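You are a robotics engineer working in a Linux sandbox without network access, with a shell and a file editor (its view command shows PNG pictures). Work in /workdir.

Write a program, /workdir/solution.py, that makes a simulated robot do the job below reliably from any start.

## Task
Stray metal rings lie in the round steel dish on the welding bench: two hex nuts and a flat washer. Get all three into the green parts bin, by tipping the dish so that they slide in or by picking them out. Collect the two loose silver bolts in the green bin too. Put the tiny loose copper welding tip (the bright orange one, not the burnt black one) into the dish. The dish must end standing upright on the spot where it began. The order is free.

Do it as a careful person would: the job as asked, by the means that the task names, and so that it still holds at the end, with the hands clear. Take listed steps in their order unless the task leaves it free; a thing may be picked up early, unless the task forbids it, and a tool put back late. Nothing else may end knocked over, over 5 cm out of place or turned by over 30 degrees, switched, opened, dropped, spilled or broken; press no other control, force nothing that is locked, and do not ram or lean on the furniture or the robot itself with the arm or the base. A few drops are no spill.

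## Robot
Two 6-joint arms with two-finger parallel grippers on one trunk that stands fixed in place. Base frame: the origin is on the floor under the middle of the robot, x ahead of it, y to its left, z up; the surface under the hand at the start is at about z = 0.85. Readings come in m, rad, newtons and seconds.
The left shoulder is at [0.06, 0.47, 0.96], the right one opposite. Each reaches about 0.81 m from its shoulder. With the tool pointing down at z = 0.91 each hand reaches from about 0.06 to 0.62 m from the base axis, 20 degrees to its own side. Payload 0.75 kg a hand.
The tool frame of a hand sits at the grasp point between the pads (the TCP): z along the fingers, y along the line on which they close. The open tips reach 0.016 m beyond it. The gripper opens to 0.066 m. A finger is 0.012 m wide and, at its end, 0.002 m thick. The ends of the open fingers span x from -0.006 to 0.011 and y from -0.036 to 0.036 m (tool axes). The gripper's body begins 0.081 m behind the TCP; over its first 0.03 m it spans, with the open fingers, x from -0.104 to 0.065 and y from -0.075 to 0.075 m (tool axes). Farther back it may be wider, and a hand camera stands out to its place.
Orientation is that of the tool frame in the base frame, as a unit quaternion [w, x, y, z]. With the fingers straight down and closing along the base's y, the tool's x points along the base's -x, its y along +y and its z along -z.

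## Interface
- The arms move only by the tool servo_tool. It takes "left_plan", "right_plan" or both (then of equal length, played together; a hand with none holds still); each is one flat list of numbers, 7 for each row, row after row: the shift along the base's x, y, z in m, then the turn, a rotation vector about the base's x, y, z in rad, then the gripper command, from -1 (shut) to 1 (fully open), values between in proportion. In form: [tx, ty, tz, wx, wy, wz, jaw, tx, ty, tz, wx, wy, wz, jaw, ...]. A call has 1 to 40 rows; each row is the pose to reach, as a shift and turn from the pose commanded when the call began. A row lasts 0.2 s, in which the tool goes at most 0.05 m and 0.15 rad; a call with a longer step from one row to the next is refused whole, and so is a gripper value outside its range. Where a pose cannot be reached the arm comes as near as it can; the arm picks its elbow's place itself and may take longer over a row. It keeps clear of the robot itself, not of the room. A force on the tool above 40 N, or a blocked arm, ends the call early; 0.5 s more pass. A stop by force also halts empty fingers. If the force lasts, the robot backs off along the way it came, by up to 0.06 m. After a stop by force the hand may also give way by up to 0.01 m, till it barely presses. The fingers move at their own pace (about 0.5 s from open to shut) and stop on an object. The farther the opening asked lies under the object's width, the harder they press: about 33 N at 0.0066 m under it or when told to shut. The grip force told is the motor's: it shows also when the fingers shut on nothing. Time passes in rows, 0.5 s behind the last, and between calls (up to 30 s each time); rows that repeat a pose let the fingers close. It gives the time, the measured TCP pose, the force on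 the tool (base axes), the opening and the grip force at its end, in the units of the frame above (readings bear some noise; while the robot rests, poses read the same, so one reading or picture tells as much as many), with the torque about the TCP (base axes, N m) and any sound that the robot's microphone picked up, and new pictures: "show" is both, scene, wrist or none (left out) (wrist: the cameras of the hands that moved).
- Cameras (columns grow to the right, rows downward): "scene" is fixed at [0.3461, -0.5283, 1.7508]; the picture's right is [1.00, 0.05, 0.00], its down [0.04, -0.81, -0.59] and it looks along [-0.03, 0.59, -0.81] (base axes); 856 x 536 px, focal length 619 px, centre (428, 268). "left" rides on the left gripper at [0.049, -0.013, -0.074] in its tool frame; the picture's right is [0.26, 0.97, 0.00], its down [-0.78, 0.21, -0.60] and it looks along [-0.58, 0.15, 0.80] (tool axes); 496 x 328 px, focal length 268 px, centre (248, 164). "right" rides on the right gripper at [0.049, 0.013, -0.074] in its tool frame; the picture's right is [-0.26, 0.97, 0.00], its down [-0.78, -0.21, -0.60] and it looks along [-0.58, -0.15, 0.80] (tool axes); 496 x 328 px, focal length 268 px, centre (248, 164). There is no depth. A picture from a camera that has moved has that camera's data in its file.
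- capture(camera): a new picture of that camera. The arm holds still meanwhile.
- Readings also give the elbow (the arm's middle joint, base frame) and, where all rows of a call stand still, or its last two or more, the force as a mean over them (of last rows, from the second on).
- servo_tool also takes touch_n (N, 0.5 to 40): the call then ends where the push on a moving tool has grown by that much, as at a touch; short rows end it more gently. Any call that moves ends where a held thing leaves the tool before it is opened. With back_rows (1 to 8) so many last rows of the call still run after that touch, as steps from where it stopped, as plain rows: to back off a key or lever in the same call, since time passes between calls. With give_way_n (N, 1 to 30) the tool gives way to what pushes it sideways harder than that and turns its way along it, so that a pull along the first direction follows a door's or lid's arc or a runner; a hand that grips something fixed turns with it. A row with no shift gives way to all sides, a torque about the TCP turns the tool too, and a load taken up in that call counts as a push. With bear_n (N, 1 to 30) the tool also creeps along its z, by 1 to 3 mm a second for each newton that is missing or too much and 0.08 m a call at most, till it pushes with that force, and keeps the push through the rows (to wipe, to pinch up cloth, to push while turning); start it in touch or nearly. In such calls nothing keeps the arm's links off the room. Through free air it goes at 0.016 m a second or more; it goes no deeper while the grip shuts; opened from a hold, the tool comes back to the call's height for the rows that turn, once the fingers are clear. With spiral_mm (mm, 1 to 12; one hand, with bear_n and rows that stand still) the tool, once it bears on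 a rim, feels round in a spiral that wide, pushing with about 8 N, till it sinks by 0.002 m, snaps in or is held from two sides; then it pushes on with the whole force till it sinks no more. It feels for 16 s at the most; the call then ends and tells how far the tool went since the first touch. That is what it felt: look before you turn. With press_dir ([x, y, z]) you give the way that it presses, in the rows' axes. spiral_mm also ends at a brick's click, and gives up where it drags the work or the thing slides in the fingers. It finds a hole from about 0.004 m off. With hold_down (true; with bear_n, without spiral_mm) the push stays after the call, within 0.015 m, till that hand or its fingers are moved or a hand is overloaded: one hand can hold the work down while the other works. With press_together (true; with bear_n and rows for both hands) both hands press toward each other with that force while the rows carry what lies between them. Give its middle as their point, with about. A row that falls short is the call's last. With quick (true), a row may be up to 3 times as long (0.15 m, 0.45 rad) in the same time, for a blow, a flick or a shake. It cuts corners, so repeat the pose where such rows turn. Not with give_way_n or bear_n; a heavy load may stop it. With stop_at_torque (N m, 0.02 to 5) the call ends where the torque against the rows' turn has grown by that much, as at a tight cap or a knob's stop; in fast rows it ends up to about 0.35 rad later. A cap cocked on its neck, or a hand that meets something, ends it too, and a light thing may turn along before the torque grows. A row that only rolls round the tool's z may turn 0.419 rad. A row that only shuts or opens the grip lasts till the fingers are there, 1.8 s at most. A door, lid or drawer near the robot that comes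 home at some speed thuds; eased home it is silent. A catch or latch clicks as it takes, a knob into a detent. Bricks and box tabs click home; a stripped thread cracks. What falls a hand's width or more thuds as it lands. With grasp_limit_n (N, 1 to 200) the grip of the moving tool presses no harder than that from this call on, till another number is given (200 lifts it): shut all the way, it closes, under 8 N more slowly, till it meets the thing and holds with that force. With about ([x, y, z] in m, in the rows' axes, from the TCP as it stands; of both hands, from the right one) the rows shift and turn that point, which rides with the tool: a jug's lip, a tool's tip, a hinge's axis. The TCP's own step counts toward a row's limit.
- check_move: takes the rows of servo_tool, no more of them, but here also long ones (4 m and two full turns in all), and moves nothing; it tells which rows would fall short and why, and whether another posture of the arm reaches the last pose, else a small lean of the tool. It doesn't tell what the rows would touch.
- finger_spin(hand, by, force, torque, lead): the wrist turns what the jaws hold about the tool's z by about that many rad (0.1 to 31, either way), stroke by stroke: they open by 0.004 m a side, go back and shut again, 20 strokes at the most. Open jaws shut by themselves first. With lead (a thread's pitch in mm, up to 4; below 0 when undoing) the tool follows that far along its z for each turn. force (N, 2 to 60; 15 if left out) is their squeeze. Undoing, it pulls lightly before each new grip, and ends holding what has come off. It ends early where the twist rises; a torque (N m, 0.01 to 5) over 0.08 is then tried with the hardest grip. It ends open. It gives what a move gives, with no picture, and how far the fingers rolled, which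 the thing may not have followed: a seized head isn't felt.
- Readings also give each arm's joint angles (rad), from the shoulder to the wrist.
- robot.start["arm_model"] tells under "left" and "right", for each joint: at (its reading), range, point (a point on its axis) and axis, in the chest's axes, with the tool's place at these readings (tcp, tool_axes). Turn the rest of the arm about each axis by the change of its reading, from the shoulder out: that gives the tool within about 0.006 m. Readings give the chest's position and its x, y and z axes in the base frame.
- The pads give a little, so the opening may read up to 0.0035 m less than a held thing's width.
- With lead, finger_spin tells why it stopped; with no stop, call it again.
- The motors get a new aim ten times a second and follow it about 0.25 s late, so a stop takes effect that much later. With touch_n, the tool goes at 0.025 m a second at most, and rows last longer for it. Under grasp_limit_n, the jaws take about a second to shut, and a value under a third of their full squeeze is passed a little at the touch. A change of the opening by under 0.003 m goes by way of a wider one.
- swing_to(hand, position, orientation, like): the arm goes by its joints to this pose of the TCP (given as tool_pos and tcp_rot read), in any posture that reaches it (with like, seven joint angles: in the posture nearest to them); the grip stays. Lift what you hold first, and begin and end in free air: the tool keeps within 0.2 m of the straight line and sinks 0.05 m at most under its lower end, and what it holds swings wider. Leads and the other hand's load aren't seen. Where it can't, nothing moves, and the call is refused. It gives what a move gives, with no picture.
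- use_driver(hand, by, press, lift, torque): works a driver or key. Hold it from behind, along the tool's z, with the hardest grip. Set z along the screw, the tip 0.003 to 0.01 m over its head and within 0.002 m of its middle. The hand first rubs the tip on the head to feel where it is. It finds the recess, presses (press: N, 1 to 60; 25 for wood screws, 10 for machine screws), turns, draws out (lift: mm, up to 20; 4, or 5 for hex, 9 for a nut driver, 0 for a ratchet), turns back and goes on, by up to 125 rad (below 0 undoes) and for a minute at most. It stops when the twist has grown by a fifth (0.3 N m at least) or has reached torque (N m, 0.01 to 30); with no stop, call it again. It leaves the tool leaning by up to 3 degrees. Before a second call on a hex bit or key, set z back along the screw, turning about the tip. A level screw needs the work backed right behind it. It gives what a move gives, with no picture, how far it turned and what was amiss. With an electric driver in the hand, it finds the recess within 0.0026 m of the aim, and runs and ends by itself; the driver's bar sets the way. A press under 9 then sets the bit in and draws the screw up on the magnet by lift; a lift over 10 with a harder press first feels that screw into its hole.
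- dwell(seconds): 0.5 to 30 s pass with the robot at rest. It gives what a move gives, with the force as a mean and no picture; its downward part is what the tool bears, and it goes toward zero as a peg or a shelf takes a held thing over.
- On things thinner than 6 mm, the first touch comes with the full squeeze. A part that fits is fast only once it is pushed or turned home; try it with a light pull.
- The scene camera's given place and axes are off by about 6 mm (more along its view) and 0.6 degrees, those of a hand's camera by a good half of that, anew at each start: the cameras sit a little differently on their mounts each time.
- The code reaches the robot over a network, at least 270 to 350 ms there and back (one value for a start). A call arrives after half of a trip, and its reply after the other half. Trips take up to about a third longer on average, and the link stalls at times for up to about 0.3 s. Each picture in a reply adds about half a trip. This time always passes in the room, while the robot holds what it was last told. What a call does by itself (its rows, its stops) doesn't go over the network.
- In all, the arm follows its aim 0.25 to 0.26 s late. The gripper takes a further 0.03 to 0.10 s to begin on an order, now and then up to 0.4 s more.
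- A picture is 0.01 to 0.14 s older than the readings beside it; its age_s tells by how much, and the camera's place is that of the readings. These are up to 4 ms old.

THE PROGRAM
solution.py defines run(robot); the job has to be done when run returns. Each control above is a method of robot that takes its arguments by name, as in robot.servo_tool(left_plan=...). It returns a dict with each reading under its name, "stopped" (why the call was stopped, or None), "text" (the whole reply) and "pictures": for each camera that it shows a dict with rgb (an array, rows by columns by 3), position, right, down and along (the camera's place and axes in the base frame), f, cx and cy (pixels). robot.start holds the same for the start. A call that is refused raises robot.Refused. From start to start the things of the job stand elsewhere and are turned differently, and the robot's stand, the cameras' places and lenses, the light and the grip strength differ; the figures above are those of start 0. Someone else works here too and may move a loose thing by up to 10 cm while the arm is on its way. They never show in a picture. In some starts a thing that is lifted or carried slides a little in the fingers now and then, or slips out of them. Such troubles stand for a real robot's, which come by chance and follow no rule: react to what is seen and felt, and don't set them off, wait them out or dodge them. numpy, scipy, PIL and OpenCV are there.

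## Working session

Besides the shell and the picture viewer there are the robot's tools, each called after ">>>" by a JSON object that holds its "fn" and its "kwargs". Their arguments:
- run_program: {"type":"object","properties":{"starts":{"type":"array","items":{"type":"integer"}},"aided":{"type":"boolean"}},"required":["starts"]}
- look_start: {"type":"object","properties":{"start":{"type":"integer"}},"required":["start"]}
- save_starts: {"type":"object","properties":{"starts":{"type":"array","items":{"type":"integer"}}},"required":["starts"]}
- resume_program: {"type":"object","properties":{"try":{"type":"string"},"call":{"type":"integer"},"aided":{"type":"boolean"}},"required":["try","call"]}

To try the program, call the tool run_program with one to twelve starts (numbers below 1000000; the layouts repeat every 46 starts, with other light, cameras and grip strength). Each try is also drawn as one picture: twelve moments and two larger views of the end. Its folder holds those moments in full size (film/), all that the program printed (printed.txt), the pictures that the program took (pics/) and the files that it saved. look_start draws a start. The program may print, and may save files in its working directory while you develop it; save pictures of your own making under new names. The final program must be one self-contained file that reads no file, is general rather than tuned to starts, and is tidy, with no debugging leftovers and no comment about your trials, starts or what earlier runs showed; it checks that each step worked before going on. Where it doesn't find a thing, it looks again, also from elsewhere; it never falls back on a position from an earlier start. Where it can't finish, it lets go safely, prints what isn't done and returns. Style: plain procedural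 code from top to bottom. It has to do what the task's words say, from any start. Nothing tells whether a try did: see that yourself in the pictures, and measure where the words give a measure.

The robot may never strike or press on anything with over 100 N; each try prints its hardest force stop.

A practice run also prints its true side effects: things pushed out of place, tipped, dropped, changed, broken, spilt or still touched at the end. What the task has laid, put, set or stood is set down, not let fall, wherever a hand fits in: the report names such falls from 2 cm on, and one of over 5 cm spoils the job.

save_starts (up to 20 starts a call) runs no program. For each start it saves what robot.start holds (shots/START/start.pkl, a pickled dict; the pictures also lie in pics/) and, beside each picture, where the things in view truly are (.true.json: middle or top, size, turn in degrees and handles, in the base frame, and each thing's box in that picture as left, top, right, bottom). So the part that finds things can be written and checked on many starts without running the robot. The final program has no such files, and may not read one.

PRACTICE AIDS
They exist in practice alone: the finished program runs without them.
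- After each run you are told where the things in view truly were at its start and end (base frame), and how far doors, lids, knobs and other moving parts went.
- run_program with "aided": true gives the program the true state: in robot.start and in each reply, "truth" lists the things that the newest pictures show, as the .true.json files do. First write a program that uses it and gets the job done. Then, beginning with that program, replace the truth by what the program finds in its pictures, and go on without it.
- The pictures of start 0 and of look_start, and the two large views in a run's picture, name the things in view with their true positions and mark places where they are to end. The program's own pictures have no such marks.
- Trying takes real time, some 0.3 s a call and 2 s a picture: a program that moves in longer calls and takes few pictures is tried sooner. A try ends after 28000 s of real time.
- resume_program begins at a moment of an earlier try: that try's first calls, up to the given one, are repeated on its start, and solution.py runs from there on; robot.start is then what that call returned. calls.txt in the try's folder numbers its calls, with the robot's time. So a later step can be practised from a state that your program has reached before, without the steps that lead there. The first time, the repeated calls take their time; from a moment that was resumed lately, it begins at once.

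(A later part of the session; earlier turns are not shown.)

```bash
cd /workdir && wc -l src/*.py && cat src/p1.py src/p2.py
```

```text
  178 src/p1.py
  256 src/p2.py
  158 src/p3.py
  256 src/p4.py
  182 src/p5.py
  355 src/p6.py
 1385 total
"""Pick the rings and bolts into the green bin, then put the copper tip into the steel dish.

Each arm first calibrates its joints and its camera against the bin and its own fingertips.
Every thing is then found, measured from close up, pinched on the surface and set down low.
Lengths are in metres, angles in radians, and poses are true poses in the base frame.
"""
from contextlib import suppress
from itertools import islice, product
from types import SimpleNamespace as Record

import cv2
import numpy as np
from scipy import ndimage
from scipy.optimize import least_squares, lsq_linear
from scipy.spatial.transform import Rotation

BENCH = 0.85
AREA = np.array([[0.16, -0.68], [0.80, 0.68]])  # corners of the bench area within reach
FRONT = 0.52  # depth of the bench's front part; the torch and the welding work lie behind it
FREE = np.array([[0.0, -0.75], [0.82, 0.58]])  # corners of the area that is taken to be free of tall things
SWEEP = np.array(list(product((0.35, 0.6), (0.0, 0.25, 0.5, -0.25, -0.5))))  # spots for overviews of the bench
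MAP_CORNER, MAP_SIZE = np.array([0.0, -0.8]), np.array([900, 1500])
UP = np.array([0.0, 0.0, 1.0])
DOWN = np.diag([-1.0, 1.0, -1.0])  # tool axes with the fingers straight down

# The bin, with x toward its low front: half sizes at the top and the foot, and heights.
BIN_TOP, BIN_FOOT, BIN_NOTCH, BIN_LIP = (0.118, 0.075), (0.115, 0.072), 0.063, 0.106
BIN_HEIGHT, BIN_FRONT, BIN_FLOOR = 0.123, 0.0665, 0.004
BIN_CONTACTS = [(0.1, 0, 0), (-0.085, 0, 0), (0, 0.042, 0), (0, -0.042, 0)]  # where shut fingers meet its walls
BIN_ASIDE = 0.045  # how far the bin is slid away from a thing that it keeps the hands from
# The dish: radius and height of its rim and of its floor.
DISH_RIM, DISH_FLOOR = (0.072, 0.042), (0.060, 0.014)
DISH_PLAY = 0.025  # how far the dish may end from its spot
FLOORS = {"bench": 0.0, "bin": BIN_FLOOR, "dish": DISH_FLOOR[1]}

# The loose things: sizes, how many there are, where they belong, and the score from which a match is believed.
KINDS = {
    "washer": Record(long=0.024, wide=0.024, high=0.003, count=1, goal="bin", sure=0.45),
    "nut": Record(long=0.018, wide=0.018, high=0.008, count=2, goal="bin", sure=0.45),
    "bolt": Record(long=0.058, wide=0.010, high=0.014, count=2, goal="bin", sure=0.55),
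    "tip": Record(long=0.028, wide=0.007, high=0.007, count=1, goal="dish", sure=0.5),
}
LIKELY = 0.7  # the share of that score which is enough where the thing is already expected
# Ways to take them, best first: the opening, whether by the two ends, and how far askew the fingers may close.
PINCHES = {
    "washer": [(0.038, False, np.inf), (0.032, False, np.inf)],
    "nut": [(0.033, False, np.inf), (0.027, False, np.inf)],
    "bolt": [(0.038, False, 0.8), (0.024, False, 0.6), (0.066, True, 0.15)],
    "tip": [(0.034, False, 0.8), (0.02, False, 0.6), (0.038, True, 0.8)],
}
FIRMNESS = {"washer": 0.9, "nut": 0.3, "bolt": 0.0, "tip": 0.4}  # the share of the push on the floor kept in a pinch
BOLT_HEAD = 0.019
RING_EDGES = {"washer": (0.0062, 0.0118), "nut": (0.0043, 0.0084)}  # radii of the hole and the outline
NEAR, FAR = 0.2, 0.33  # distances for a close look and for an overview

OPEN, RELEASE_PLAY, STAND_OFF = 0.066, 0.012, 0.06
FINGERTIPS = np.array([0.003, 0.0, 0.016])  # between the fingers' ends, in the tool frame
HAND_BOXES = [  # opposite corners in the tool frame
    [(-0.032, -0.075, -0.099), (0.032, 0.075, -0.076)],  # crossbar
    [(0.036, -0.024, -0.092), (0.065, 0.024, -0.069)],  # camera
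    [(-0.108, -0.024, -0.143), (-0.085, 0.024, -0.100)],  # housing, outer part
    [(-0.085, -0.024, -0.143), (-0.055, 0.024, -0.108)],  # housing, inner part
    [(-0.055, -0.024, -0.140), (0.055, 0.024, -0.113)],  # brackets
    [(-0.032, -0.032, -0.220), (0.032, 0.032, -0.099)],  # motor and wrist
]
SIGHT = np.array([-0.35, 0.0, 0.937])  # the line of sight of a hand camera that its fingers leave free
PARK = np.array([0.17, 0.0, 0.1])  # where an idle hand waits, from its shoulder
FAULT, RELAY_COST = 5.0, 0.25  # planning costs of an impossible pose and of changing hands
JOINT_RANGE = np.array([[-2.0, -1.0, 0.5, -1.9, 0.3, -2.9], [2.0, 1.17, 2.75, 1.9, 2.1, 2.9]])
# How far each joint's command must lead it, going down and going up; the shoulder's grows with the reach.
FRICTION_LEAD = np.array([[-3, -3, -14, -3, -4, -3], [3, 8, 1, 2, 3, 3]]) / 1000
SHOULDER_LEAD = (-0.083, -0.027)


class Setback(Exception):
    """A step did not work out."""


# ---------------------------------------------------------------- geometry

def turn(axis, angle):
    """The rotation about that axis, for one angle or for many."""
    skew = np.cross(np.eye(3), np.eye(3)["xyz".index(axis)])
    return np.eye(3) + np.multiply.outer(np.sin(angle), skew) + np.multiply.outer(1 - np.cos(angle), skew @ skew)


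def rotation(vector):
    return Rotation.from_rotvec(vector).as_matrix()


def length(vector):
    return np.linalg.norm(vector, axis=-1)


def corners(low, high):
    return np.array(list(product(*zip(low, high))))


def direction(heading):
    return np.stack([np.cos(heading), np.sin(heading)], axis=-1)


def changed(record, **fields):
    return Record(**{**vars(record), **fields})


# ---------------------------------------------------------------- arm model

def make_arm(start, name):
    model = start["arm_model"][name]
    points = np.array(model["point"])
    upper = points[3] - points[1]
    arm = Record(name=name, side=1 if name == "left" else -1,
                 shoulder=points[1] + start["chest position"], upper=length(upper),
                 fore=length(points[5] - points[3]), hand=length(model["tcp"] - points[5]),
                 crook=np.arccos(upper[2] / length(upper)) * np.sign(upper[0]) - model["at"][1],
                 offset=np.zeros(6), rising=np.zeros(6, int),
                 gap=OPEN, load=None, parked=False, mount=None, tried=[])
    arm.aim = read_joints(start, arm)
    return arm


def read_joints(reply, arm):
    mirror = np.array([-arm.side, 1, 1, -arm.side, 1, -arm.side])
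    return np.delete(reply[arm.name + "_joint angles"], 2) * mirror


def elbow_place(arm, joints):
    return arm.shoulder + arm.upper * turn("z", joints[..., 0]) @ turn("y", joints[..., 1] + arm.crook) @ UP


def forward(arm, joints):
    """TCP position and tool axes for one set of joint angles or for many."""
    waist, shoulder, elbow, twist, bend, roll = joints.T
    fore = turn("z", waist) @ turn("y", shoulder + elbow)
    axes = fore @ turn("z", twist) @ turn("y", bend) @ turn("z", roll)
    return elbow_place(arm, joints) + (arm.fore * fore + arm.hand * axes) @ UP, axes


def inverse(arm, position, axes):
    """Elbow-up joint angles for one pose or for many; a pose out of reach is pulled in."""
    wrist = position - arm.hand * axes[..., 2] - arm.shoulder
    span = np.minimum(length(wrist), arm.upper + arm.fore - 0.02)
    waist = np.arctan2(wrist[..., 1], wrist[..., 0])
    slope = np.arccos(wrist[..., 2] / length(wrist))
    above, below = (np.arccos(np.clip((a * a + span * span - b * b) / (2 * a * span), -1, 1))
                    for a, b in ((arm.upper, arm.fore), (arm.fore, arm.upper)))
    rest = np.swapaxes(turn("z", waist) @ turn("y", slope + below), -1, -2) @ axes
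    return np.stack([waist, slope - above - arm.crook, above + below + arm.crook,
                     np.arctan2(rest[..., 1, 2], rest[..., 0, 2]),
                     np.arccos(np.clip(rest[..., 2, 2], -1, 1)),
                     np.arctan2(rest[..., 2, 1], -rest[..., 2, 0])], axis=-1)


def arms_near(job, spot, distance):
    return [arm for arm in job.arms if length(spot - arm.shoulder[:2]) < distance]


def true_joints(job, arm):
    return read_joints(job.reply, arm) + arm.offset


def tool_pose(job, arm):
    return forward(arm, true_joints(job, arm))


def finger_gap(job, arm):
    return job.reply[arm.name + "_finger_gap"]


def finger_hulls(gap):
    """The corners of both fingers in the tool frame."""
    end = corners((-0.003, 0, 0.016), (0.009, 0.003, 0.016))
    root = corners((-0.027, 0, -0.053), (0.027, 0.027, -0.053))
    finger = np.vstack([end[::2], root[::2]]) + [0, gap / 2, 0]
    return [finger, finger * [1, -1, 1]]


# ---------------------------------------------------------------- cameras

def given_camera(picture):
    axes = Rotation.from_matrix(np.c_[picture["right"], picture["down"], picture["along"]])
    return Record(origin=np.array(picture["position"], float), axes=axes.as_matrix(),
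                  f=picture["f"], centre=np.array([picture["cx"], picture["cy"]]) - 0.5,
                  rgb=np.array(picture["rgb"], np.float32))


def white_balance(picture):
    """Gains that make the picture's dull parts, mostly the bench, a neutral grey."""
    colours = np.asarray(picture["rgb"], np.float32).reshape(-1, 3) + 1
    low, high = colours.min(axis=1), colours.max(axis=1)
    dull = colours[(low > 30) & (high < 200) & (low > 0.68 * high)]
    return np.median(dull[:, 1:2] / dull, axis=0)


def nudged(view, error):
    return changed(view, origin=view.origin + error[:3], axes=rotation(error[3:]) @ view.axes)


def project(view, points):
    local = (points - view.origin) @ view.axes
    return view.centre + view.f * local[..., :2] / np.maximum(local[..., 2:], 1e-3)


def back_project(view, pixel, height):
    ray = view.axes @ np.r_[(pixel - view.centre) / view.f, 1]
    return view.origin + ray * (BENCH + height - view.origin[2]) / min(ray[2], -1e-3)


def sample(image, pixels):
    return ndimage.map_coordinates(image, [pixels[..., 1], pixels[..., 0]], order=1,
                                   mode="nearest", output=np.float32)


def silhouette(view, hulls):
    mask = np.zeros(view.rgb.shape[:2], np.uint8)
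    for hull in hulls:
        pixels = np.round(np.clip(project(view, hull), -4000, 4000) * 16).astype(np.int32)
        cv2.fillConvexPoly(mask, cv2.convexHull(pixels), 1, shift=4)
    return mask


def grown(mask, pixels):
    disc = cv2.getStructuringElement(cv2.MORPH_ELLIPSE, (2 * pixels + 1, 2 * pixels + 1))
    return cv2.dilate(mask.astype(np.uint8), disc)


def signed_distance(mask):
    inside = mask.astype(np.uint8)
    return np.where(inside, 0.5 - cv2.distanceTransform(inside, cv2.DIST_L2, 5),
                    cv2.distanceTransform(1 - inside, cv2.DIST_L2, 5) - 0.5)


def arm_hulls(arm, joints):
    """Convex pieces that enclose the whole arm."""
    position, axes = forward(arm, joints)
    elbow, wrist = elbow_place(arm, joints), position - arm.hand * axes[:, 2]
    girth = corners([-0.04] * 3, [0.04] * 3)
    hand = finger_hulls(arm.gap) + [corners(*box) for box in HAND_BOXES]
    return ([np.vstack([elbow + girth, end + girth]) for end in (arm.shoulder, wrist)]
            + [hull @ axes.T + position for hull in hand])


def located(view, error):
    """The view with its camera placed by these joint offsets, or by this scene camera error."""
    if view.arm is None:
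        camera = nudged(view.given, error)
        return changed(view, origin=camera.origin, axes=camera.axes)
    position, axes = forward(view.arm, view.joints + error)
    return changed(view, origin=position + axes @ view.arm.mount.origin,
                   axes=axes @ view.arm.mount.axes)


def current_view(job, arm):
    """The newest picture of that hand (None: the scene), with the part that the robot hides."""
    name = arm.name if arm else "scene"
    given = given_camera(job.reply["pictures"][name])
    given.rgb *= job.gains[name]
    if arm is None:
        view = located(changed(given, given=given, arm=None), job.scene_error)
        hulls = [hull for each in job.arms for hull in arm_hulls(each, true_joints(job, each))]
        view.hidden = grown(silhouette(view, hulls), 6)
    else:
        view = located(changed(given, arm=arm, joints=read_joints(job.reply, arm)), arm.offset)
        view.hidden = grown(silhouette(arm.mount, finger_hulls(finger_gap(job, arm))), 2)
    view.hidden[:3] = view.hidden[-3:] = view.hidden[:, :3] = view.hidden[:, -3:] = 1
    return view


def finger_outline(gap):
    """Points on the fingers' edges as a hand camera sees them, and the edges' directions."""
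    points, directions = [], []
    for side in (-1, 1):
        half = side * gap / 2
        for start, step, sense in (
                ((0.0083, half + side * 0.0025, 0.016), (0.0059, side * 0.0116, -0.028), -side),
                ((0.0083, half, 0.016), (-0.0096, 0, 0), side),
                ((-0.0013, half, 0.016), (-0.0099, side * 0.0027, -0.028), side)):
            points.append(start + np.outer(np.linspace(0.12, 0.88, 11), step))
            directions.append(np.outer(np.full(11, sense), step))
    return np.vstack(points), np.vstack(directions)


def fit_mount(arm, reply):
    """Where the camera sits on the tool, from the outline of the open fingers in its picture."""
    camera = given_camera(reply["pictures"][arm.name])
    position, axes = forward(arm, read_joints(reply, arm))
    mount = changed(camera, origin=(camera.origin - position) @ axes, axes=axes.T @ camera.axes)
    bright = cv2.GaussianBlur(camera.rgb.max(axis=2), (0, 0), 0.8)
    points, directions = finger_outline(reply[arm.name + "_finger_gap"])
    outward = (project(mount, points + 0.01 * directions) - project(mount, points))[:, ::-1] * [-1, 1]
    outward /= length(outward)[:, None]

    shifts = np.array(list(product(np.arange(-0.012, 0.0121, 0.001), repeat=3)))
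    pixels, shade = project(mount, points - shifts[:, None]), np.log(bright + 10)
    contrast = sample(shade, pixels + 2 * outward) - sample(shade, pixels - 2 * outward)
    best = np.clip(contrast, -0.3, 0.5).mean(axis=1).argmax()

    steps = np.arange(-3, 3.01, 0.1)
    line = pixels[best] + steps[:, None, None] * outward
    rise = sample(bright, line + outward) - sample(bright, line - outward)
    edges = pixels[best] + steps[ndimage.gaussian_filter1d(rise, 5, axis=0).argmax(axis=0), None] * outward

    def misfit(error):
        miss = ((project(nudged(mount, error), points) - edges) * outward).sum(axis=1)
        return np.r_[miss / 0.5, error[:3] / 0.003, error[3:] / 0.006]

    return nudged(mount, least_squares(misfit, np.r_[shifts[best], 0, 0, 0], x_scale=0.003,
                                       loss="soft_l1").x)


# ---------------------------------------------------------------- the bin

def green_mask(view):
    red, green, blue = cv2.split(cv2.GaussianBlur(view.rgb, (0, 0), 0.7))
    excess = (green - np.maximum(red, blue)) / (np.minimum(green, 100) + 12)
    return ndimage.binary_fill_holes(ndimage.binary_opening(excess > 0.16))


def from_bin(pose, points):
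    return np.asarray(points) @ turn("z", pose[2]).T + [pose[0], pose[1], BENCH]


def bin_distance(job, spots):
    """How far these spots lie outside the bin's walls; inside it is negative."""
    local = (spots - job.bin[:2]) @ turn("z", job.bin[2])[:2, :2]
    return (np.abs(local) - BIN_TOP).max(axis=-1)


def bin_corner(end, side, height):
    half = np.add(BIN_FOOT, np.subtract(BIN_TOP, BIN_FOOT) * height / BIN_HEIGHT)
    return np.array([end * half[0], side * half[1], height])


def bin_walls():
    """The bin's walls and bottom as quadrangles in its own frame."""
    walls = [[bin_corner(*a, 0), bin_corner(*b, 0), bin_corner(*b, top), bin_corner(*a, top)]
             for a, b, top in (((1, 1), (-1, 1), BIN_HEIGHT), ((-1, 1), (-1, -1), BIN_HEIGHT),
                               ((-1, -1), (1, -1), BIN_HEIGHT), ((1, -1), (1, 1), BIN_FRONT))]
    walls.append([wall[0] for wall in walls])
    for side in (-1, 1):
        low, high = bin_corner(1, side, BIN_FRONT), bin_corner(1, side, BIN_HEIGHT)
        walls.append([low, high] + [[x, side * BIN_NOTCH, z] for x, _, z in (high, low)])
    return np.array(walls)


def bin_outline(view, pose):
    """Those points on the bin's edges (in its own frame) that show as its outline in the view."""
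    walls = bin_walls()
    points = np.vstack([np.linspace(a, b, int(length(b - a) / 0.005))[1:-1]
                        for wall in walls for a, b in zip(wall, np.roll(wall, 1, axis=0))])
    points = np.unique(points.round(5), axis=0)
    pixels = project(view, from_bin(pose, points))
    depth = sample(signed_distance(silhouette(view, from_bin(pose, walls))), pixels)
    return points[(np.abs(depth) < 1.3) & (sample(view.hidden, pixels) == 0)]


def green_distance(view):
    """Pixels to the outline of the green area, which is carried on behind what hides it."""
    nearest = ndimage.distance_transform_edt(view.hidden, return_distances=False, return_indices=True)
    green = ndimage.binary_fill_holes(green_mask(view)[nearest[0], nearest[1]])
    return cv2.GaussianBlur(signed_distance(green), (0, 0), 1)


def softened(miss, scale):
    return miss / np.sqrt(1 + np.abs(miss) / scale) / (2 * scale)


def bin_overlap(view, pose, green):
    model, seen = silhouette(view, from_bin(pose, bin_walls())), view.hidden == 0
    either = (green | model) & grown(model, 12) & seen
    return (green & model & seen).sum() / (either.sum() + 50)


def refine_bin(view, pose):
    distance = green_distance(view)
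    for scale in (8, 3, 1):
        points, before = bin_outline(view, pose), pose

        def misfit(trial):
            miss = sample(distance, project(view, from_bin(trial, points)))
            return np.r_[softened(miss, scale), (trial - before) / [0.02, 0.02, 0.2]]

        pose = solve(misfit, pose)
    return pose


def solve(misfit, start):
    """Least squares, with difference steps large enough for values read from pictures."""
    fit = least_squares(lambda x: misfit(start + x - 1), np.ones(len(start)), diff_step=1e-4,
                        x_scale=0.01, max_nfev=15, ftol=1e-4)
    return start + fit.x - 1


def in_area(point):
    return bool(np.all((AREA[0] < point[:2]) & (point[:2] < AREA[1])))


def find_bin(view):
    """The bin's x, y and heading, or None."""
    green = green_mask(view)
    _, _, stats, middles = cv2.connectedComponentsWithStats(grown(green, 3))
    patches = [(area, back_project(view, middle, BIN_HEIGHT / 2))
               for area, middle in zip(stats[1:, cv2.CC_STAT_AREA], middles[1:])]
    patches = [patch for patch in patches if patch[0] > 800 and in_area(patch[1])]
    if not patches:
        return None
    x, y, _ = max(patches, key=lambda patch: patch[0])[1]
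    poses = [refine_bin(view, np.array([x, y, heading])) for heading in np.arange(8) * np.pi / 4]
    overlaps = [bin_overlap(view, pose, green) for pose in poses]
    return poses[np.argmax(overlaps)] if max(overlaps) > 0.75 else None


def fit_calibration(views, pose):
    """Fit the bin's pose, the scene camera's error and all joint offsets to the bin's outlines."""
    spread = np.r_[[0.006] * 3, [0.01] * 3, [0.02, 0.008, 0.008, 0.05, 0.025, 0.04] * 2]
    distances = [green_distance(view) for view in views]
    slots = [{None: 3, "left": 9, "right": 15}[view.arm and view.arm.name] for view in views]
    values = np.r_[pose, np.zeros(18)]

    def placed(trial):
        return [located(view, trial[slot:slot + 6]) for view, slot in zip(views, slots)]

    for scale in (16, 8, 4, 2, 1, 1):
        outlines = [bin_outline(view, values[:3]) for view in placed(values)]

        def misses(trial):
            return np.concatenate([sample(distance, project(view, from_bin(trial[:3], points)))
                                   for view, distance, points in zip(placed(trial), distances, outlines)])

        values = solve(lambda trial: np.r_[softened(misses(trial), scale), trial[3:] / spread], values)
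    return np.minimum(np.abs(misses(values)), 6).mean(), values
```

```bash
cd /workdir && cat src/p3.py
```

```text
# ---------------------------------------------------------------- the dish and the loose things

def circle_match(view, area, step, circles, faint):
    """For each spot of a grid over the area, how well edges follow each (radius, height) circle."""
    spots = np.dstack(np.meshgrid(*(np.arange(low, high, step) for low, high in area.T)))
    matches = []
    for radius, height in circles:
        pixels = project(view, np.dstack([spots, np.full(spots.shape[:2], BENCH + height)])).astype(np.float32)
        grey = cv2.remap(view.rgb, pixels, None, cv2.INTER_CUBIC, borderMode=cv2.BORDER_REPLICATE).mean(axis=2)
        dy, dx = np.gradient(cv2.GaussianBlur(grey, (0, 0), 1) - 0.9 * cv2.GaussianBlur(grey, (0, 0), 3))
        energy = (dx * dx + dy * dy) / 2
        weight = (sample(view.hidden, pixels) == 0) / (energy + cv2.GaussianBlur(energy, (0, 0), 3) + faint ** 2)
        glare = ndimage.grey_closing(grey, 5)  # in glare, only dark specks are left of an edge
        specks = grown((glare > max(215, 0.9 * grey.max())) & (grey < glare - 10), 2)
        reach = int(radius / step) + 4
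        y, x = np.mgrid[-reach:reach + 1, -reach:reach + 1]
        band = np.exp(-(np.hypot(x, y) - radius / step) ** 2 / 2)
        band, angle = band / band.sum(), 2 * np.arctan2(y, x)
        matches.append(cv2.filter2D((dx * dx - dy * dy) * weight, -1, band * np.cos(angle), borderType=0)
                       + cv2.filter2D(2 * dx * dy * weight, -1, band * np.sin(angle), borderType=0)
                       + cv2.filter2D(0.5 * specks, -1, band, borderType=0))
    return spots, np.array(matches)


def peaks(image, size, least):
    """Rows and columns of the local maxima above that value, highest first."""
    found = np.argwhere((image == ndimage.maximum_filter(image, size)) & (image > least))
    return [tuple(cell) for cell in found[np.argsort(-image[tuple(found.T)])]]


def find_dish(view):
    """The middle of the dish, or None."""
    spots, matches = circle_match(view, AREA, 0.0015, [DISH_RIM, DISH_FLOOR], 2)
    best = peaks(0.65 * matches[0] + 0.35 * matches[1], 20, 0.38)
    return spots[best[0]] if best else None


def find_bench_edge(views):
    """The x of the bench's near edge: the farthest long line that runs across in front of the robot."""
    x, y = np.meshgrid(np.arange(0.1, 0.4, 0.002), np.arange(-0.5, 0.5, 0.01))
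    steps, shown = [], []
    for view in views:
        pixels = project(view, np.dstack([x, y, np.full(x.shape, BENCH)]))
        steps += list(ndimage.morphological_gradient(np.log(sample(view.rgb.mean(axis=2), pixels) + 10), (1, 5)) > 0.3)
        shown += list(sample(grown(view.hidden | green_mask(view), 5), pixels) == 0)
    shares = np.sum(steps, axis=0, where=shown) / (np.sum(shown, axis=0) + 10)
    return x[0, shares >= 0.6 * shares.max()].max() - 0.004


def place_of(job, at):
    if bin_distance(job, at) < 0:
        return "bin"
    return "dish" if length(at - job.dish) < DISH_RIM[0] else "bench"


def middle_of(thing):
    return np.r_[thing.at, BENCH + FLOORS[thing.place] + KINDS[thing.kind].high / 2]


def in_sight(view, walls, point):
    """Whether the view shows this point well: near, not too aslant, and not behind anything."""
    ray = view.origin - point
    way = point + np.outer(np.linspace(0.004, min(BIN_HEIGHT, ray[2]), 40), ray / ray[2])
    return (length(ray) / view.f < (0.0017 if view.arm else 0.003) and ray[2] > 0.25 * length(ray)
            and sample(view.hidden, project(view, point[None]))[0] == 0 and dipping(walls, way[None])[0, 0] < 0)


def match_rings(view, place, middle, reach):
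    area, found = middle + np.array([[-1], [1]]) * (reach + 0.015), []
    for kind, radii in RING_EDGES.items():
        circles = [(radius, FLOORS[place] + KINDS[kind].high) for radius in radii]
        spots, matches = circle_match(view, area, 0.0005, circles, 0.7 if place == "dish" else 2)
        scores = (matches.mean(axis=0) + matches.min(axis=0)) / 2
        found += [Record(kind=kind, at=spots[cell], heading=0.0, place=place, score=scores[cell])
                  for cell in peaks(scores, 25, LIKELY * KINDS[kind].sure)]
    return found


def rod_pattern(kind):
    """For each side and end of a bolt or tip, pairs of points on it and off it, along and across."""
    end, side = KINDS[kind].long / 2, KINDS[kind].wide / 2
    neck = -end + (0.012 if kind == "bolt" else 0.002)
    parts = []
    for way in (-1, 1):
        parts.append([[(x, way * 0.4 * side), (x, way * (side + off))]
                      for x, off in zip(np.linspace(neck, end - 0.003, 12), [0.003, 0.007, 0.003] * 4)])
        parts.append([[(way * (end - off / 2), fan * 0.0015), (way * (end + off), fan * 0.7 * off)]
                      for off in (0.004, 0.006, 0.008, 0.011) for fan in (-1, 0, 1)])
    if kind == "bolt":
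        parts.append([[(on - end, y), (neck + on, y)] for on in (0.002, 0.003, 0.004)
                      for y in (-0.0075, -0.006, 0.006, 0.0075)])
    return np.array(parts)


def match_rod(view, image, kind, place, middle):
    """The bolt or tip near that spot which stands out best in the image; a line without an end scores low."""
    pattern, height = rod_pattern(kind), BENCH + FLOORS[place] + KINDS[kind].high / 2 + 0.001

    def shades(trials):
        at = np.c_[trials[:, :2], np.full(len(trials), height)]
        along = turn("z", trials[:, 2])[..., 0]
        across = np.cross(along, at - view.origin)
        axes = np.stack([along, across / length(across)[:, None]], axis=1)
        return np.moveaxis(sample(image, project(view, at[:, None, None, None] + pattern @ axes[:, None, None])), -1, 0)

    def contrast(on, off):
        return np.nan_to_num(np.tanh(on - off), nan=0.15)

    def cost(trials):
        return -np.average(contrast(*shades(trials)).mean(axis=2), axis=1, weights=[2, 1, 2, 1, 1][:len(pattern)])

    reach = KINDS[kind].long / 2
    best, least = search(cost, np.r_[middle - reach, -4], np.r_[middle + reach, 4])
    both = np.array([best, best + [0, 0, np.pi]])
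    best = both[cost(both).argmin()]
    on, off = shades(best[None])[:, 0, :4]
    weakest_part = np.quantile(contrast(on, off), 0.25, axis=1).min()
    clearest_end = contrast(np.median(np.nan_to_num(on)), off[1::2]).min(axis=1).max()
    score = (min(weakest_part, clearest_end) - least) / 2
    return Record(kind=kind, at=best[:2], heading=best[2], place=place, score=score)


def find_things(job, view, walls):
    """The rings, bolts and tips that the view shows on the bench, in the dish and in the bin."""
    scale = view.f / length(back_project(view, view.centre * [1, 0.7], 0) - view.origin) / 1000  # pixels per mm
    red, green, blue = cv2.split(cv2.GaussianBlur(view.rgb, (0, 0), 0.5))
    white = np.min([red, green, blue], axis=0) + 20
    silver = np.where(green_mask(view), 15 - 6 * np.clip((2 * green - red - blue) / white, 0, 0.45),
                      3 * np.log(white) - 4 * np.clip((red - blue) / white, -0.1, 0.1))
    copper = np.minimum(5 * np.log((red + 80) / (blue + 80)), 2)
    found = match_rings(view, "dish", job.dish, DISH_FLOOR[0])
    for kind, image in (("bolt", silver), ("tip", copper)):
        image = cv2.GaussianBlur(ndimage.grey_closing(image, int(4 * scale) + 1), (0, 0), 0.7 * scale)
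        shrink = min(0.5 / scale, 1)
        small = cv2.GaussianBlur(cv2.resize(image, None, fx=shrink, fy=shrink, interpolation=cv2.INTER_AREA), (0, 0), 1)
        spots = peaks(cv2.GaussianBlur(ndimage.white_tophat(small, 15), (0, 0), 1.5), 15, 0.35)
        image[view.hidden > 0] = np.nan
        for cell, (place, floor) in product(spots, FLOORS.items()):
            seed = back_project(view, (np.array(cell[::-1]) + 0.5) / shrink - 0.5, floor + 0.005)
            if in_area(seed) and place_of(job, seed[:2]) == place and in_sight(view, walls, seed):
                if kind == "tip" or place != "dish":
                    found.append(match_rod(view, image, kind, place, seed[:2]))
                if kind == "bolt" and place != "dish":
                    found += match_rings(view, place, seed[:2], 0.012)
    things = []
    for thing in sorted(found, key=lambda thing: -thing.score):
        if (thing.score > LIKELY * KINDS[thing.kind].sure and place_of(job, thing.at) == thing.place
                and 0 < thing.at[0] - job.edge < FRONT and in_sight(view, walls, middle_of(thing))
                and all(apart(thing, other) > 0.01 for other in things)):
            things.append(changed(thing, seen_by=view.arm))
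    return things


def apart(thing, other):
    """The least distance from the thing's middle to the other's middle line."""
    return length(np.linspace(*spine(other), 9) - thing.at).min()
```

```bash
cd /workdir && cat src/p4.py src/p5.py
```

```text
# ---------------------------------------------------------------- planning

def spine(thing):
    """The two ends of the thing's middle line, a bolt's head first."""
    size = KINDS[thing.kind]
    return thing.at + np.outer([-0.5, 0.5], (size.long - size.wide) * direction(thing.heading))


def map_cells(points):
    cells = ((np.asarray(points)[..., :2] - MAP_CORNER) * 1000).astype(np.int32)
    return np.clip(cells, 0, MAP_SIZE - 1)


def obstacles(job):
    """All that is known to stand on the bench, as lines with a height and a width."""
    strokes = []
    if job.bin is not None:
        walls = from_bin(job.bin, bin_walls())
        strokes += [(BIN_FLOOR, 2 * BIN_FOOT[1], from_bin(job.bin, [(-0.04, 0, 0), (0.04, 0, 0)]))]
        strokes += [(wall[2, 2] - BENCH + 0.003, 0.014, wall[2:]) for wall in walls[:4]]
        strokes += [(BIN_HEIGHT + 0.003, 0.014, wall[1:3]) for wall in walls[5:]]
        strokes += [(BIN_HEIGHT, 0.014, from_bin(job.bin, [(-BIN_LIP, y, 0) for y in (-BIN_NOTCH, BIN_NOTCH)]))]
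    if job.dish is not None:
        rim = job.dish + (DISH_RIM[0] - 0.001) * direction(np.radians(np.arange(0, 360, 5)))
        strokes += [(DISH_FLOOR[1], 2 * DISH_RIM[0], [job.dish] * 2), (DISH_RIM[1] + 0.002, 0.014, rim)]
    for thing in job.things:
        size, floor = KINDS[thing.kind], FLOORS[thing.place]
        strokes += [(floor + size.high, size.wide + 0.002, spine(thing))]
        if thing.kind == "bolt":
            strokes += [(floor + BOLT_HEAD, BOLT_HEAD, spine(thing)[[0, 0]])]
    return sorted(strokes, key=lambda stroke: stroke[0])


def height_map(job, margins=(0.0, 0.004, 0.012)):
    """Height above the bench per square mm, in layers with these margins round things."""
    layers = np.full((len(margins), *MAP_SIZE[::-1]), BIN_HEIGHT, np.float32)
    for layer, margin in zip(layers, margins):
        if job.bin is not None and job.dish is not None:
            cv2.rectangle(layer, *map_cells(FREE).tolist(), 0, -1)
        for height, width, line in obstacles(job):
            cv2.polylines(layer, [map_cells(line)], True, height, round(1000 * (width + 2 * margin)))
    return np.dstack(layers)


def hand_points(gap, load):
    """Points along all edges of the hand and of what it holds, in the tool frame."""
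    hulls = finger_hulls(gap) + [corners(np.subtract(low, 0.003), np.add(high, 0.003)) for low, high in HAND_BOXES]
    hulls += [load.hull] if load else []
    edges = [(hull[i], hull[i + bit]) for hull in hulls for i in range(8) for bit in (1, 2, 4) if not i & bit]
    return np.unique(np.vstack([np.linspace(a, b, int(length(b - a) / 0.013) + 2) for a, b in edges]), axis=0)


def dipping(heights, spots):
    """For each set of spots, how deep it dips into each layer of the height map."""
    cells = map_cells(spots)
    return (heights[cells[..., 1], cells[..., 0]] + BENCH - spots[..., 2:]).max(axis=1)


def sinking(heights, arm, position, axes, points):
    """For each pose, how deep hand and forearm would dip into each layer of the height map."""
    wrist, elbow = position - arm.hand * axes[..., 2], elbow_place(arm, inverse(arm, position, axes))
    return dipping(heights, np.concatenate([position[:, None] + points @ np.swapaxes(axes, 1, 2),
                                            np.linspace(wrist, elbow, 24, axis=1) - 0.04 * UP], axis=1))


def strain(joints):
    """How far the joints pass their range, or fold the hand's housing against the forearm."""
    bend, roll = joints[..., 4], joints[..., 5]
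    folded = -0.885 * np.sin(bend) * np.cos(roll) - 0.466 * np.cos(bend) - 0.85
    return np.abs(joints - np.clip(joints, *JOINT_RANGE)).sum(axis=-1) + np.maximum(folded, 0)


def pose_cost(heights, arm, position, axes, points):
    """Under FAULT for a pose that can be reached, and left upward, without touching anything."""
    joints = inverse(arm, position, axes)
    fault = strain(joints) / 10 + length(forward(arm, joints)[0] - position)
    dip = sinking(heights, arm, position, axes, points)
    for lift in (0.06, 0.11, 0.16):
        raised = np.maximum(position, [-np.inf, -np.inf, BENCH + 0.02 + lift])
        above = inverse(arm, raised, axes)
        reached = forward(arm, above)[0]
        bent = (length(reached - raised) > 0.001) & (fault < 0.01)
        dip[bent] = np.maximum(dip[bent], sinking(heights, arm, reached[bent], axes[bent], points))
        fault += strain(above) / 10
    fault += np.maximum(dip[:, 0] - 0.001, 0)
    tight = np.tanh(np.maximum(dip[:, 1:], 0) / 0.01) @ [0.15, 0.04]
    return FAULT * (fault > 1e-6) + 30 * fault + tight + 0.01 * joints[:, 3] ** 2 + 0.003 * joints[:, 5] ** 2


def search(cost, low, high, effort=1):
    """The values within these bounds of the least cost, by ever finer random trials, and that cost."""
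    dice = np.random.default_rng(0)
    trials = dice.uniform(low, high, (1500 * effort, len(low)))
    costs = cost(trials)
    for kept, spread in zip(np.geomspace(60 * effort, 5, 5 * effort), np.geomspace(0.1, 0.01, 5 * effort)):
        best = np.argsort(costs)[:round(kept)]
        steps = dice.normal(size=(300, len(low))) * spread * np.minimum(np.subtract(high, low), 2)
        fresh = np.clip(dice.choice(trials[best], 300) + steps, low, high)
        trials, costs = np.vstack([trials[best], fresh]), np.r_[costs[best], cost(fresh)]
    return trials[costs.argmin()], costs.min()


def attitude(angles):
    """Tool axes from a yaw, a lean about the closing line and a tilt of that line."""
    return turn("z", angles[..., 0]) @ turn("x", angles[..., 2]) @ turn("y", angles[..., 1]) @ DOWN


def staleness(arm, position, axes):
    """How much each pose is like those that the arm has tried since the last success."""
    joints = inverse(arm, position, axes)
    return sum(np.exp(-length((joints - other) * [2, 1, 1, 1.5, 1.5, 0.5])) for other in arm.tried)


def pinch_pose(thing, values, gap):
    """The pose with the fingers on the floor on both sides of the thing, from an attitude and a shift along it."""
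    axes, spot = attitude(values), thing.at + values[..., 3:] * direction(thing.heading)
    ends = np.vstack([finger[:4] for finger in finger_hulls(gap)])
    middle = FINGERTIPS - np.multiply.outer(np.tanh(3 * axes[..., 2, 0]), [0.003, 0, 0])
    middle = (axes @ middle[..., None])[..., 0] - axes[..., 2] * KINDS[thing.kind].high / 2
    height = BENCH + FLOORS[thing.place] - (axes[..., 2, :] @ ends.T).min(axis=-1, keepdims=True)
    return np.concatenate([spot - middle[..., :2], height], axis=-1), axes


def pinch_cost(heights, arm, thing, values, gap):
    position, axes = pinch_pose(thing, values, gap)
    return np.maximum(*(pose_cost(heights, arm, position - back * axes[..., 2], axes, hand_points(gap, None))
                        for back in (0, STAND_OFF)))


def plan_pinch(heights, arm, thing, opening, endwise, skew_limit):
    size = KINDS[thing.kind]
    sizes = np.array([size.wide, size.long, size.high] if endwise else [size.long, size.wide, size.high])
    tilt, shank = 0.6 * size.high / opening, sizes[0] - size.wide
    dislike = [0, 2 if thing.kind == "washer" else 0.4, 4, 1.3 / size.long ** 2]  # of yaw, lean, tilt and shift

    def cost(trials):
        position, axes = pinch_pose(thing, trials, opening)
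        skew = np.arcsin(np.abs(axes[:, :2, 1] @ direction(thing.heading + endwise * np.pi / 2))) / skew_limit
        return (pinch_cost(heights, arm, thing, trials, opening) + trials ** 2 @ dislike
                + np.where(skew < 1, 0.2 * skew ** 2 + 0.3 * skew ** 4, FAULT + skew)
                + 0.1 * staleness(arm, position, axes))

    values, least = search(cost, [-np.pi, -1.0, -tilt, -0.15 * shank], [np.pi, 0.9, tilt, 0.35 * shank])
    position, axes = pinch_pose(thing, values, sizes[1])
    middle = np.r_[thing.at, BENCH + FLOORS[thing.place] + size.high / 2] - position
    hull = (middle + corners(-sizes / 2, sizes / 2) @ turn("z", values[0]).T) @ axes
    return Record(arm=arm, kind=thing.kind, values=values, opening=opening, span=sizes[1], hull=hull, cost=least)


def plan_grasp(heights, arm, thing):
    """That arm's best grasp of the thing."""
    best = plan_pinch(heights, arm, thing, *PINCHES[thing.kind][0])
    for penalty, pinch in zip((0.25, 0.4), PINCHES[thing.kind][1:]):
        if best.cost > penalty + 0.1:
            grasp = plan_pinch(heights, arm, thing, *pinch)
            best = min(best, changed(grasp, cost=grasp.cost + penalty), key=lambda option: option.cost)
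    return best


def plan_release(job, heights, grasp, place, taker=None):
    """The best pose to set the load down in that place; on the bench, where the taker can get it."""
    arm, points = grasp.arm, hand_points(grasp.span + RELEASE_PLAY, grasp)
    low, high = {"bin": (job.bin[:2] - 0.08, job.bin[:2] + 0.08), "dish": (job.dish - 0.025, job.dish + 0.025),
                 "bench": ((job.edge + 0.04 + KINDS[grasp.kind].long / 2, -0.3), (0.55, 0.3))}[place]
    most_fall, effort = (0.11, 3) if place == "bin" else (0.03, 1)

    def resting(trials):
        axes = attitude(trials)
        position = np.c_[trials[:, 3:], np.full(len(trials), BENCH)] - axes @ grasp.hull.mean(axis=0)
        lift = sinking(heights, arm, position, axes, points)[:, 0]
        return position + np.outer(lift, UP), axes, lift - FLOORS[place] - KINDS[grasp.kind].high / 2

    def cost(trials):
        position, axes, fall = resting(trials)
        spots = trials[:, 3:]
        total = pose_cost(heights, arm, position, axes, points) + 0.1 * staleness(arm, position, axes)
        total += 8 * fall + 100 * fall ** 2 + FAULT * (fall > most_fall)
        if place == "bin":
            return total + 50 * np.maximum(bin_distance(job, spots) + 0.025, 0) + 0.1 * (1 + axes[:, 2, 2])
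        if place == "dish":
            return total + 3 * length(spots - job.dish) + 0.1 * (1 + axes[:, 2, 2])
        others = [bin_distance(job, spots), length(spots - job.dish) - 0.03, 0.08 + (spots[:, 0] - job.edge) / 6]
        others += [length(spots - thing.at) + 0.03 for thing in job.things]
        far = np.maximum(length(spots - (taker or arm).shoulder[:2]) - 0.52, 0)
        return total + 6 * np.maximum(0.1 - np.min(others, axis=0), 0) + 10 * far ** 2

    best, least = search(cost, np.r_[-np.pi, -0.9, -0.9, low], np.r_[np.pi, 0.8, 0.9, high], effort)
    position, axes, fall = resting(best[None])
    return Record(place=place, at=best[3:], position=position[0], axes=axes[0], fall=fall[0], cost=least, angles=best[:3])


def plan_transfer(job, thing):
    """The best grasp of the thing, if any, and where to take it: to its goal, or to the bench for a better grasp."""
    heights, goal = height_map(job), KINDS[thing.kind].goal
    grasps = [plan_grasp(heights, arm, thing) for arm in arms_near(job, thing.at, 0.82)]
    grasps = [grasp for grasp in grasps if grasp.cost < FAULT]
    options, detour = [], RELAY_COST * 2 ** job.relays
    for grasp in grasps:
        release = plan_release(job, heights, grasp, goal)
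        options.append((grasp.cost + release.cost + 0.03 * grasp.arm.parked, grasp, release))
    for grasp, taker in product(grasps, job.arms):
        if min(option[0] for option in options) > grasp.cost + detour:
            release = plan_release(job, heights, grasp, "bench", taker)
            onward = plan_grasp(heights, taker, laid(grasp, release))
            cost = grasp.cost + release.cost + onward.cost + plan_release(job, heights, onward, goal).cost
            options.append((cost + detour, grasp, release))
    return min([(FAULT, None, None), *options], key=lambda option: option[0])[1:]


def laid(grasp, release):
    """The held thing as it will lie after the release."""
    along = release.axes @ max(grasp.hull[[4, 2]] - grasp.hull[0], key=length)
    return Record(kind=grasp.kind, at=release.at, heading=np.arctan2(along[1], along[0]), place=release.place, score=1)


def plan_tow(job, arm, vessel, contact, distance):
    """The arm's best way to slide the dish or bin, with shut fingers inside it at that offset from its middle."""
    place, way, points = getattr(job, vessel), contact / length(contact), hand_points(0, None)
    start = np.r_[place[:2] + contact - 0.02 * way, BENCH + (0.028 if vessel == "dish" else 0.045)]
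    shifts = np.outer([0, 0.02 + distance], np.r_[way, 0])
    maps = [height_map(changed(job, **{vessel: place + shift[:len(place)]})) for shift in shifts]

    def ends(axes):
        return [start + shift - axes @ FINGERTIPS for shift in shifts]

    def cost(trials):
        axes = attitude(trials)
        costs = [pose_cost(heights, arm, end, axes, points) for heights, end in zip(maps, ends(axes))]
        return sum(costs) + trials ** 2 @ [0, 1, 1]

    best, least = search(cost, [-np.pi, -0.6, -0.4], [np.pi, 0.6, 0.4])
    return Record(arm=arm, ends=ends(attitude(best)), axes=attitude(best), cost=least)


def plan_view(heights, arm, point, distance):
    """The arm's best pose to show the point from about that far."""
    points = hand_points(OPEN, None)

    def pose(trials):
        axes = attitude(trials)
        return point - axes @ arm.mount.origin - axes @ SIGHT * trials[..., 3:], axes

    def cost(trials):
        position, axes = pose(trials)
        sight = axes @ SIGHT
        total = pose_cost(heights, arm, position, axes, points)
        total += FAULT * (sinking(heights, arm, position, axes, points)[:, 2] > -0.025)
        total += (dipping(heights, point - np.linspace(0.03 * sight, 0.2 * sight, 20, axis=1)) > 0) @ [0.5, 0, 0.3]
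        total += 2 * np.log(trials[:, 3] / distance) ** 2 + (np.arctan2(length(sight[:, :2]), -sight[:, 2]) - 0.45) ** 2
        total += 3 * np.maximum(0.2 - position[:, 0], 0) + 0.1 * (1 + axes[:, 2, 2])
        return total + 0.5 * staleness(arm, position, axes)

    best, least = search(cost, [-np.pi, -0.75, -0.6, 0.8 * distance], [np.pi, 0.75, 0.6, 2.5 * distance])
    return Record(arm=arm, pose=pose(best), cost=least + 0.03 * arm.parked)


# ---------------------------------------------------------------- moving

def send(job, arm, aims, **options):
    """Command these joint aims in turn, in rows as long as the robot allows."""
    steps = [arm.aim]
    for aim in aims:
        positions, axes = forward(arm, np.linspace(steps[-1], aim, 21))
        turns = Rotation.from_matrix(axes[1:] @ np.swapaxes(axes[:-1], 1, 2)).magnitude()
        rows = 20 * max(length(np.diff(positions, axis=0)).max() / 0.04, turns.max() / 0.14)
        steps += list(np.linspace(steps[-1], aim, int(rows) + 2)[1:])
    for first in range(1, len(steps), 21):
        part = np.array(steps[first:first + 21])
        position, axes = forward(arm, arm.aim)
        positions, all_axes = forward(arm, part)
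        plan = np.c_[positions - position, Rotation.from_matrix(all_axes @ axes.T).as_rotvec(),
                     np.full(len(part), 2 * arm.gap / OPEN - 1)]
        try:
            job.reply = job.robot.servo_tool(**{arm.name + "_plan": plan.ravel().tolist()}, **options)
        except job.robot.Refused as refusal:
            raise Setback(f"a move was refused: {refusal}") from refusal
        arm.aim = part[-1]
        if job.reply["stopped"] or "out of reach" in job.reply["text"]:
            arm.aim = read_joints(job.reply, arm)
            raise Setback(job.reply["stopped"] or f"the {arm.name} arm fell short")


def move(job, arm, path):
    """Go through these joint angles, leading each joint by what weight and friction will take."""
    aims = []
    for before, joints in zip([true_joints(job, arm), *path], path):
        arm.rising = np.where(np.abs(joints - before) > 0.003, joints > before, arm.rising)
        position, axes = forward(arm, joints)
        lead = FRICTION_LEAD[arm.rising, range(6)]
        lead[1] += SHOULDER_LEAD[arm.rising[1]] * length((position - 0.12 * axes[:, 2] - arm.shoulder)[:2])
        aims.append(joints - arm.offset + lead)
    send(job, arm, aims + aims[-1:])
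    note('   move', arm.name, len(path), 'miss', ((tool_pose(job, arm)[0] - position)*1e3).round(1), 'lag', ((arm.aim - read_joints(job.reply, arm))*1e3).round(), arm.rising, job.reply[arm.name+'_wrist_force'], job.reply[arm.name+'_finger_gap']) #DEV
    if arm.load and not holding(job, arm):
        raise Setback(f"the {arm.load.kind} slipped out")
    if length(tool_pose(job, arm)[0] - position) > 0.025:
        raise Setback(f"the {arm.name} arm is held back")


def anchor(job, arm):
    """Command the present aim outright, since rows only shift it and a stop resets it."""
    position, axes = forward(arm, arm.aim)
    with suppress(job.robot.Refused):
        job.reply = job.robot.swing_to(hand=arm.name, position=position.tolist(),
                                       orientation=np.roll(Rotation.from_matrix(axes).as_quat(), 1).tolist(),
                                       like=job.reply[arm.name + "_joint angles"])


def holding(job, arm):
    return finger_gap(job, arm) > 0.001


def grip(job, arm, gap):
    arm.gap = min(gap, OPEN)
    send(job, arm, [arm.aim] * 3)


def line(arm, start, end, axes):
    """Joint angles along a straight way, the last at its end."""
    positions = np.linspace(start, end, int(length(end - start) / 0.02) + 2)[1:]
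    return np.clip(inverse(arm, positions, axes), *(JOINT_RANGE + [[-0.03], [0.03]]))


def creep(job, arm, shift):
    """Shift the tool a little without turning shoulder or elbow back, where friction would swallow it."""
    positions, axes = forward(arm, true_joints(job, arm) + 0.001 * np.eye(7, 6, -1))
    turns = Rotation.from_matrix(axes[1:] @ axes[0].T).as_rotvec()
    effects = np.c_[positions[1:] - positions[0], 0.05 * turns].T / 0.001
    bias = (2 * arm.rising - 1) * [0, 0.08, 0.08, 0, 0, 0]
    step = lsq_linear(effects, np.r_[shift, 0, 0, 0], (bias - 0.08, bias + 0.08), method="bvls").x
    send(job, arm, [arm.aim + step] * 2)


def touch_down(job, arm, position, axes, depth, firmness):
    """Feel down to the pose, or up to that much deeper; keep that share of the push; return the height over it."""
    move(job, arm, line(arm, position + 0.031 * UP, position + 0.01 * UP, axes))
    miss, pressed, free_aim = tool_pose(job, arm)[0] - position, 0, arm.aim
    for _ in range(16):
        step, before = np.clip(miss[2] / 2, 0.002, 0.006), miss
        creep(job, arm, np.r_[-miss[:2] * (pressed == 0), -step])
        miss = tool_pose(job, arm)[0] - position
        shortfall = miss[2] - before[2] + step
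        pressed, free_aim = (pressed + shortfall, free_aim) if shortfall > 0.4 * step else (0, arm.aim)
        enough = np.interp(job.reply[arm.name + "_wrist_force"][2], [4, 8, 12, 25], [0.009, 0.004, 0.0025, -0.006])
        note('   creep', (miss*1e3).round(1), round(pressed*1e3, 1), job.reply[arm.name+'_wrist_force']) #DEV
        if miss[2] < -depth or pressed > max(enough + np.clip(2 * miss[2], 0, 0.007), 0.001):
            break
    note('TOUCH', depth, (miss*1e3).round(1), round(pressed*1e3, 1), 'rot', np.degrees(Rotation.from_matrix(axes.T @ tool_pose(job, arm)[1]).as_rotvec()).round(1)) #DEV
    send(job, arm, [free_aim + firmness * (arm.aim - free_aim)])
    return miss[2]


def bring_inward(job, arm):
    """Where there is room, carry the load in from the bench's edge, low over the bench, before it is raised."""
    (start, axes), heights, points = tool_pose(job, arm), height_map(job, [0.02]), hand_points(0.03, arm.load)
    lifted = start + 0.045 * UP
    for x in np.arange(job.edge + 0.11, start[0] + 0.02, -0.02):
        way = line(arm, lifted, np.r_[x, lifted[1:]], axes)
        if sinking(heights, arm, *forward(arm, way), points).max() < -0.01:
            move(job, arm, [*line(arm, start, lifted, axes), *way])
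            break


def cross(job, arm, position, axes, gap):
    """Rise clear of everything, even if it has been shifted, cross to over the pose, and return the way down."""
    heights, points = height_map(job, [0.11]), hand_points(gap, arm.load)
    start, start_axes = tool_pose(job, arm)
    for top in BENCH + np.arange(0.06, 0.33, 0.015):
        up = line(arm, start, np.maximum(start, [-1, -1, top]), start_axes)
        down = line(arm, position, np.maximum(position, [-1, -1, top]), axes)[::-1]
        across = forward(arm, np.linspace(up[-1], down[0], 60))
        if sinking(heights, arm, *across, points).max() < -0.018:
            break
    arm.parked = False
    note('travel', arm.name, position.round(3), 'top', round(top, 3), 't', job.reply['time']) #DEV
    if top > start[2]:
        move(job, arm, up)
    anchor(job, arm)
    arm.gap = gap
    move(job, arm, down[:1])
    return [*down[1:], inverse(arm, position, axes)] if top > position[2] else []


def make_way(job, arm=None):
    """Park every arm but this one."""
    for other in job.arms:
        if other is not arm and not other.parked:
            cross(job, other, other.shoulder + PARK, DOWN, other.gap)
            other.parked = True


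def reach(job, arm, position, axes, gap):
    """Bring the hand to the pose from above."""
    make_way(job, arm)
    arm.tried.append(inverse(arm, position, axes))
    way_down = cross(job, arm, position, axes, gap)
    if way_down:
        check_bin(job)
        anchor(job, arm)
        move(job, arm, way_down)


def look(job, arm=None):
    """A new view from that hand, or from the scene camera."""
    if arm:
        send(job, arm, [arm.aim], show="wrist")
    else:
        job.reply = {**job.reply, **job.robot.capture(camera="scene")}
    return current_view(job, arm)


def check_bin(job):
    """If the bin's outline is no longer where it was, find the bin anew and break off."""
    if job.bin is None:
        return
    view = look(job)
    misses = np.abs(sample(green_distance(view), project(view, from_bin(job.bin, bin_outline(view, job.bin)))))
    note('BINCHECK', len(misses), (misses > 6).sum()) #DEV
    if (misses > 6).sum() > 8 + len(misses) / 4:
        found = find_bin(look_at(job))
        job.bin = job.bin if found is None else found
        raise Setback("the bin has been moved")


def look_at(job, spot=None, distance=NEAR, height=0.01, arms=None):
    """A new view of that spot from the hand that sees it best; with no spot, from the scene camera."""
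    if spot is None:
        make_way(job)
        return look(job)
    heights, point = height_map(job), np.r_[spot, BENCH + height]
    plan = min((plan_view(heights, arm, point, distance) for arm in arms or job.arms), key=lambda each: each.cost)
    note('VIEW', plan.arm.name, spot, distance, round(plan.cost, 2)) #DEV
    if plan.cost >= FAULT:
        raise Setback("no hand can look there")
    reach(job, plan.arm, *plan.pose, OPEN)
    return look(job, plan.arm)
```

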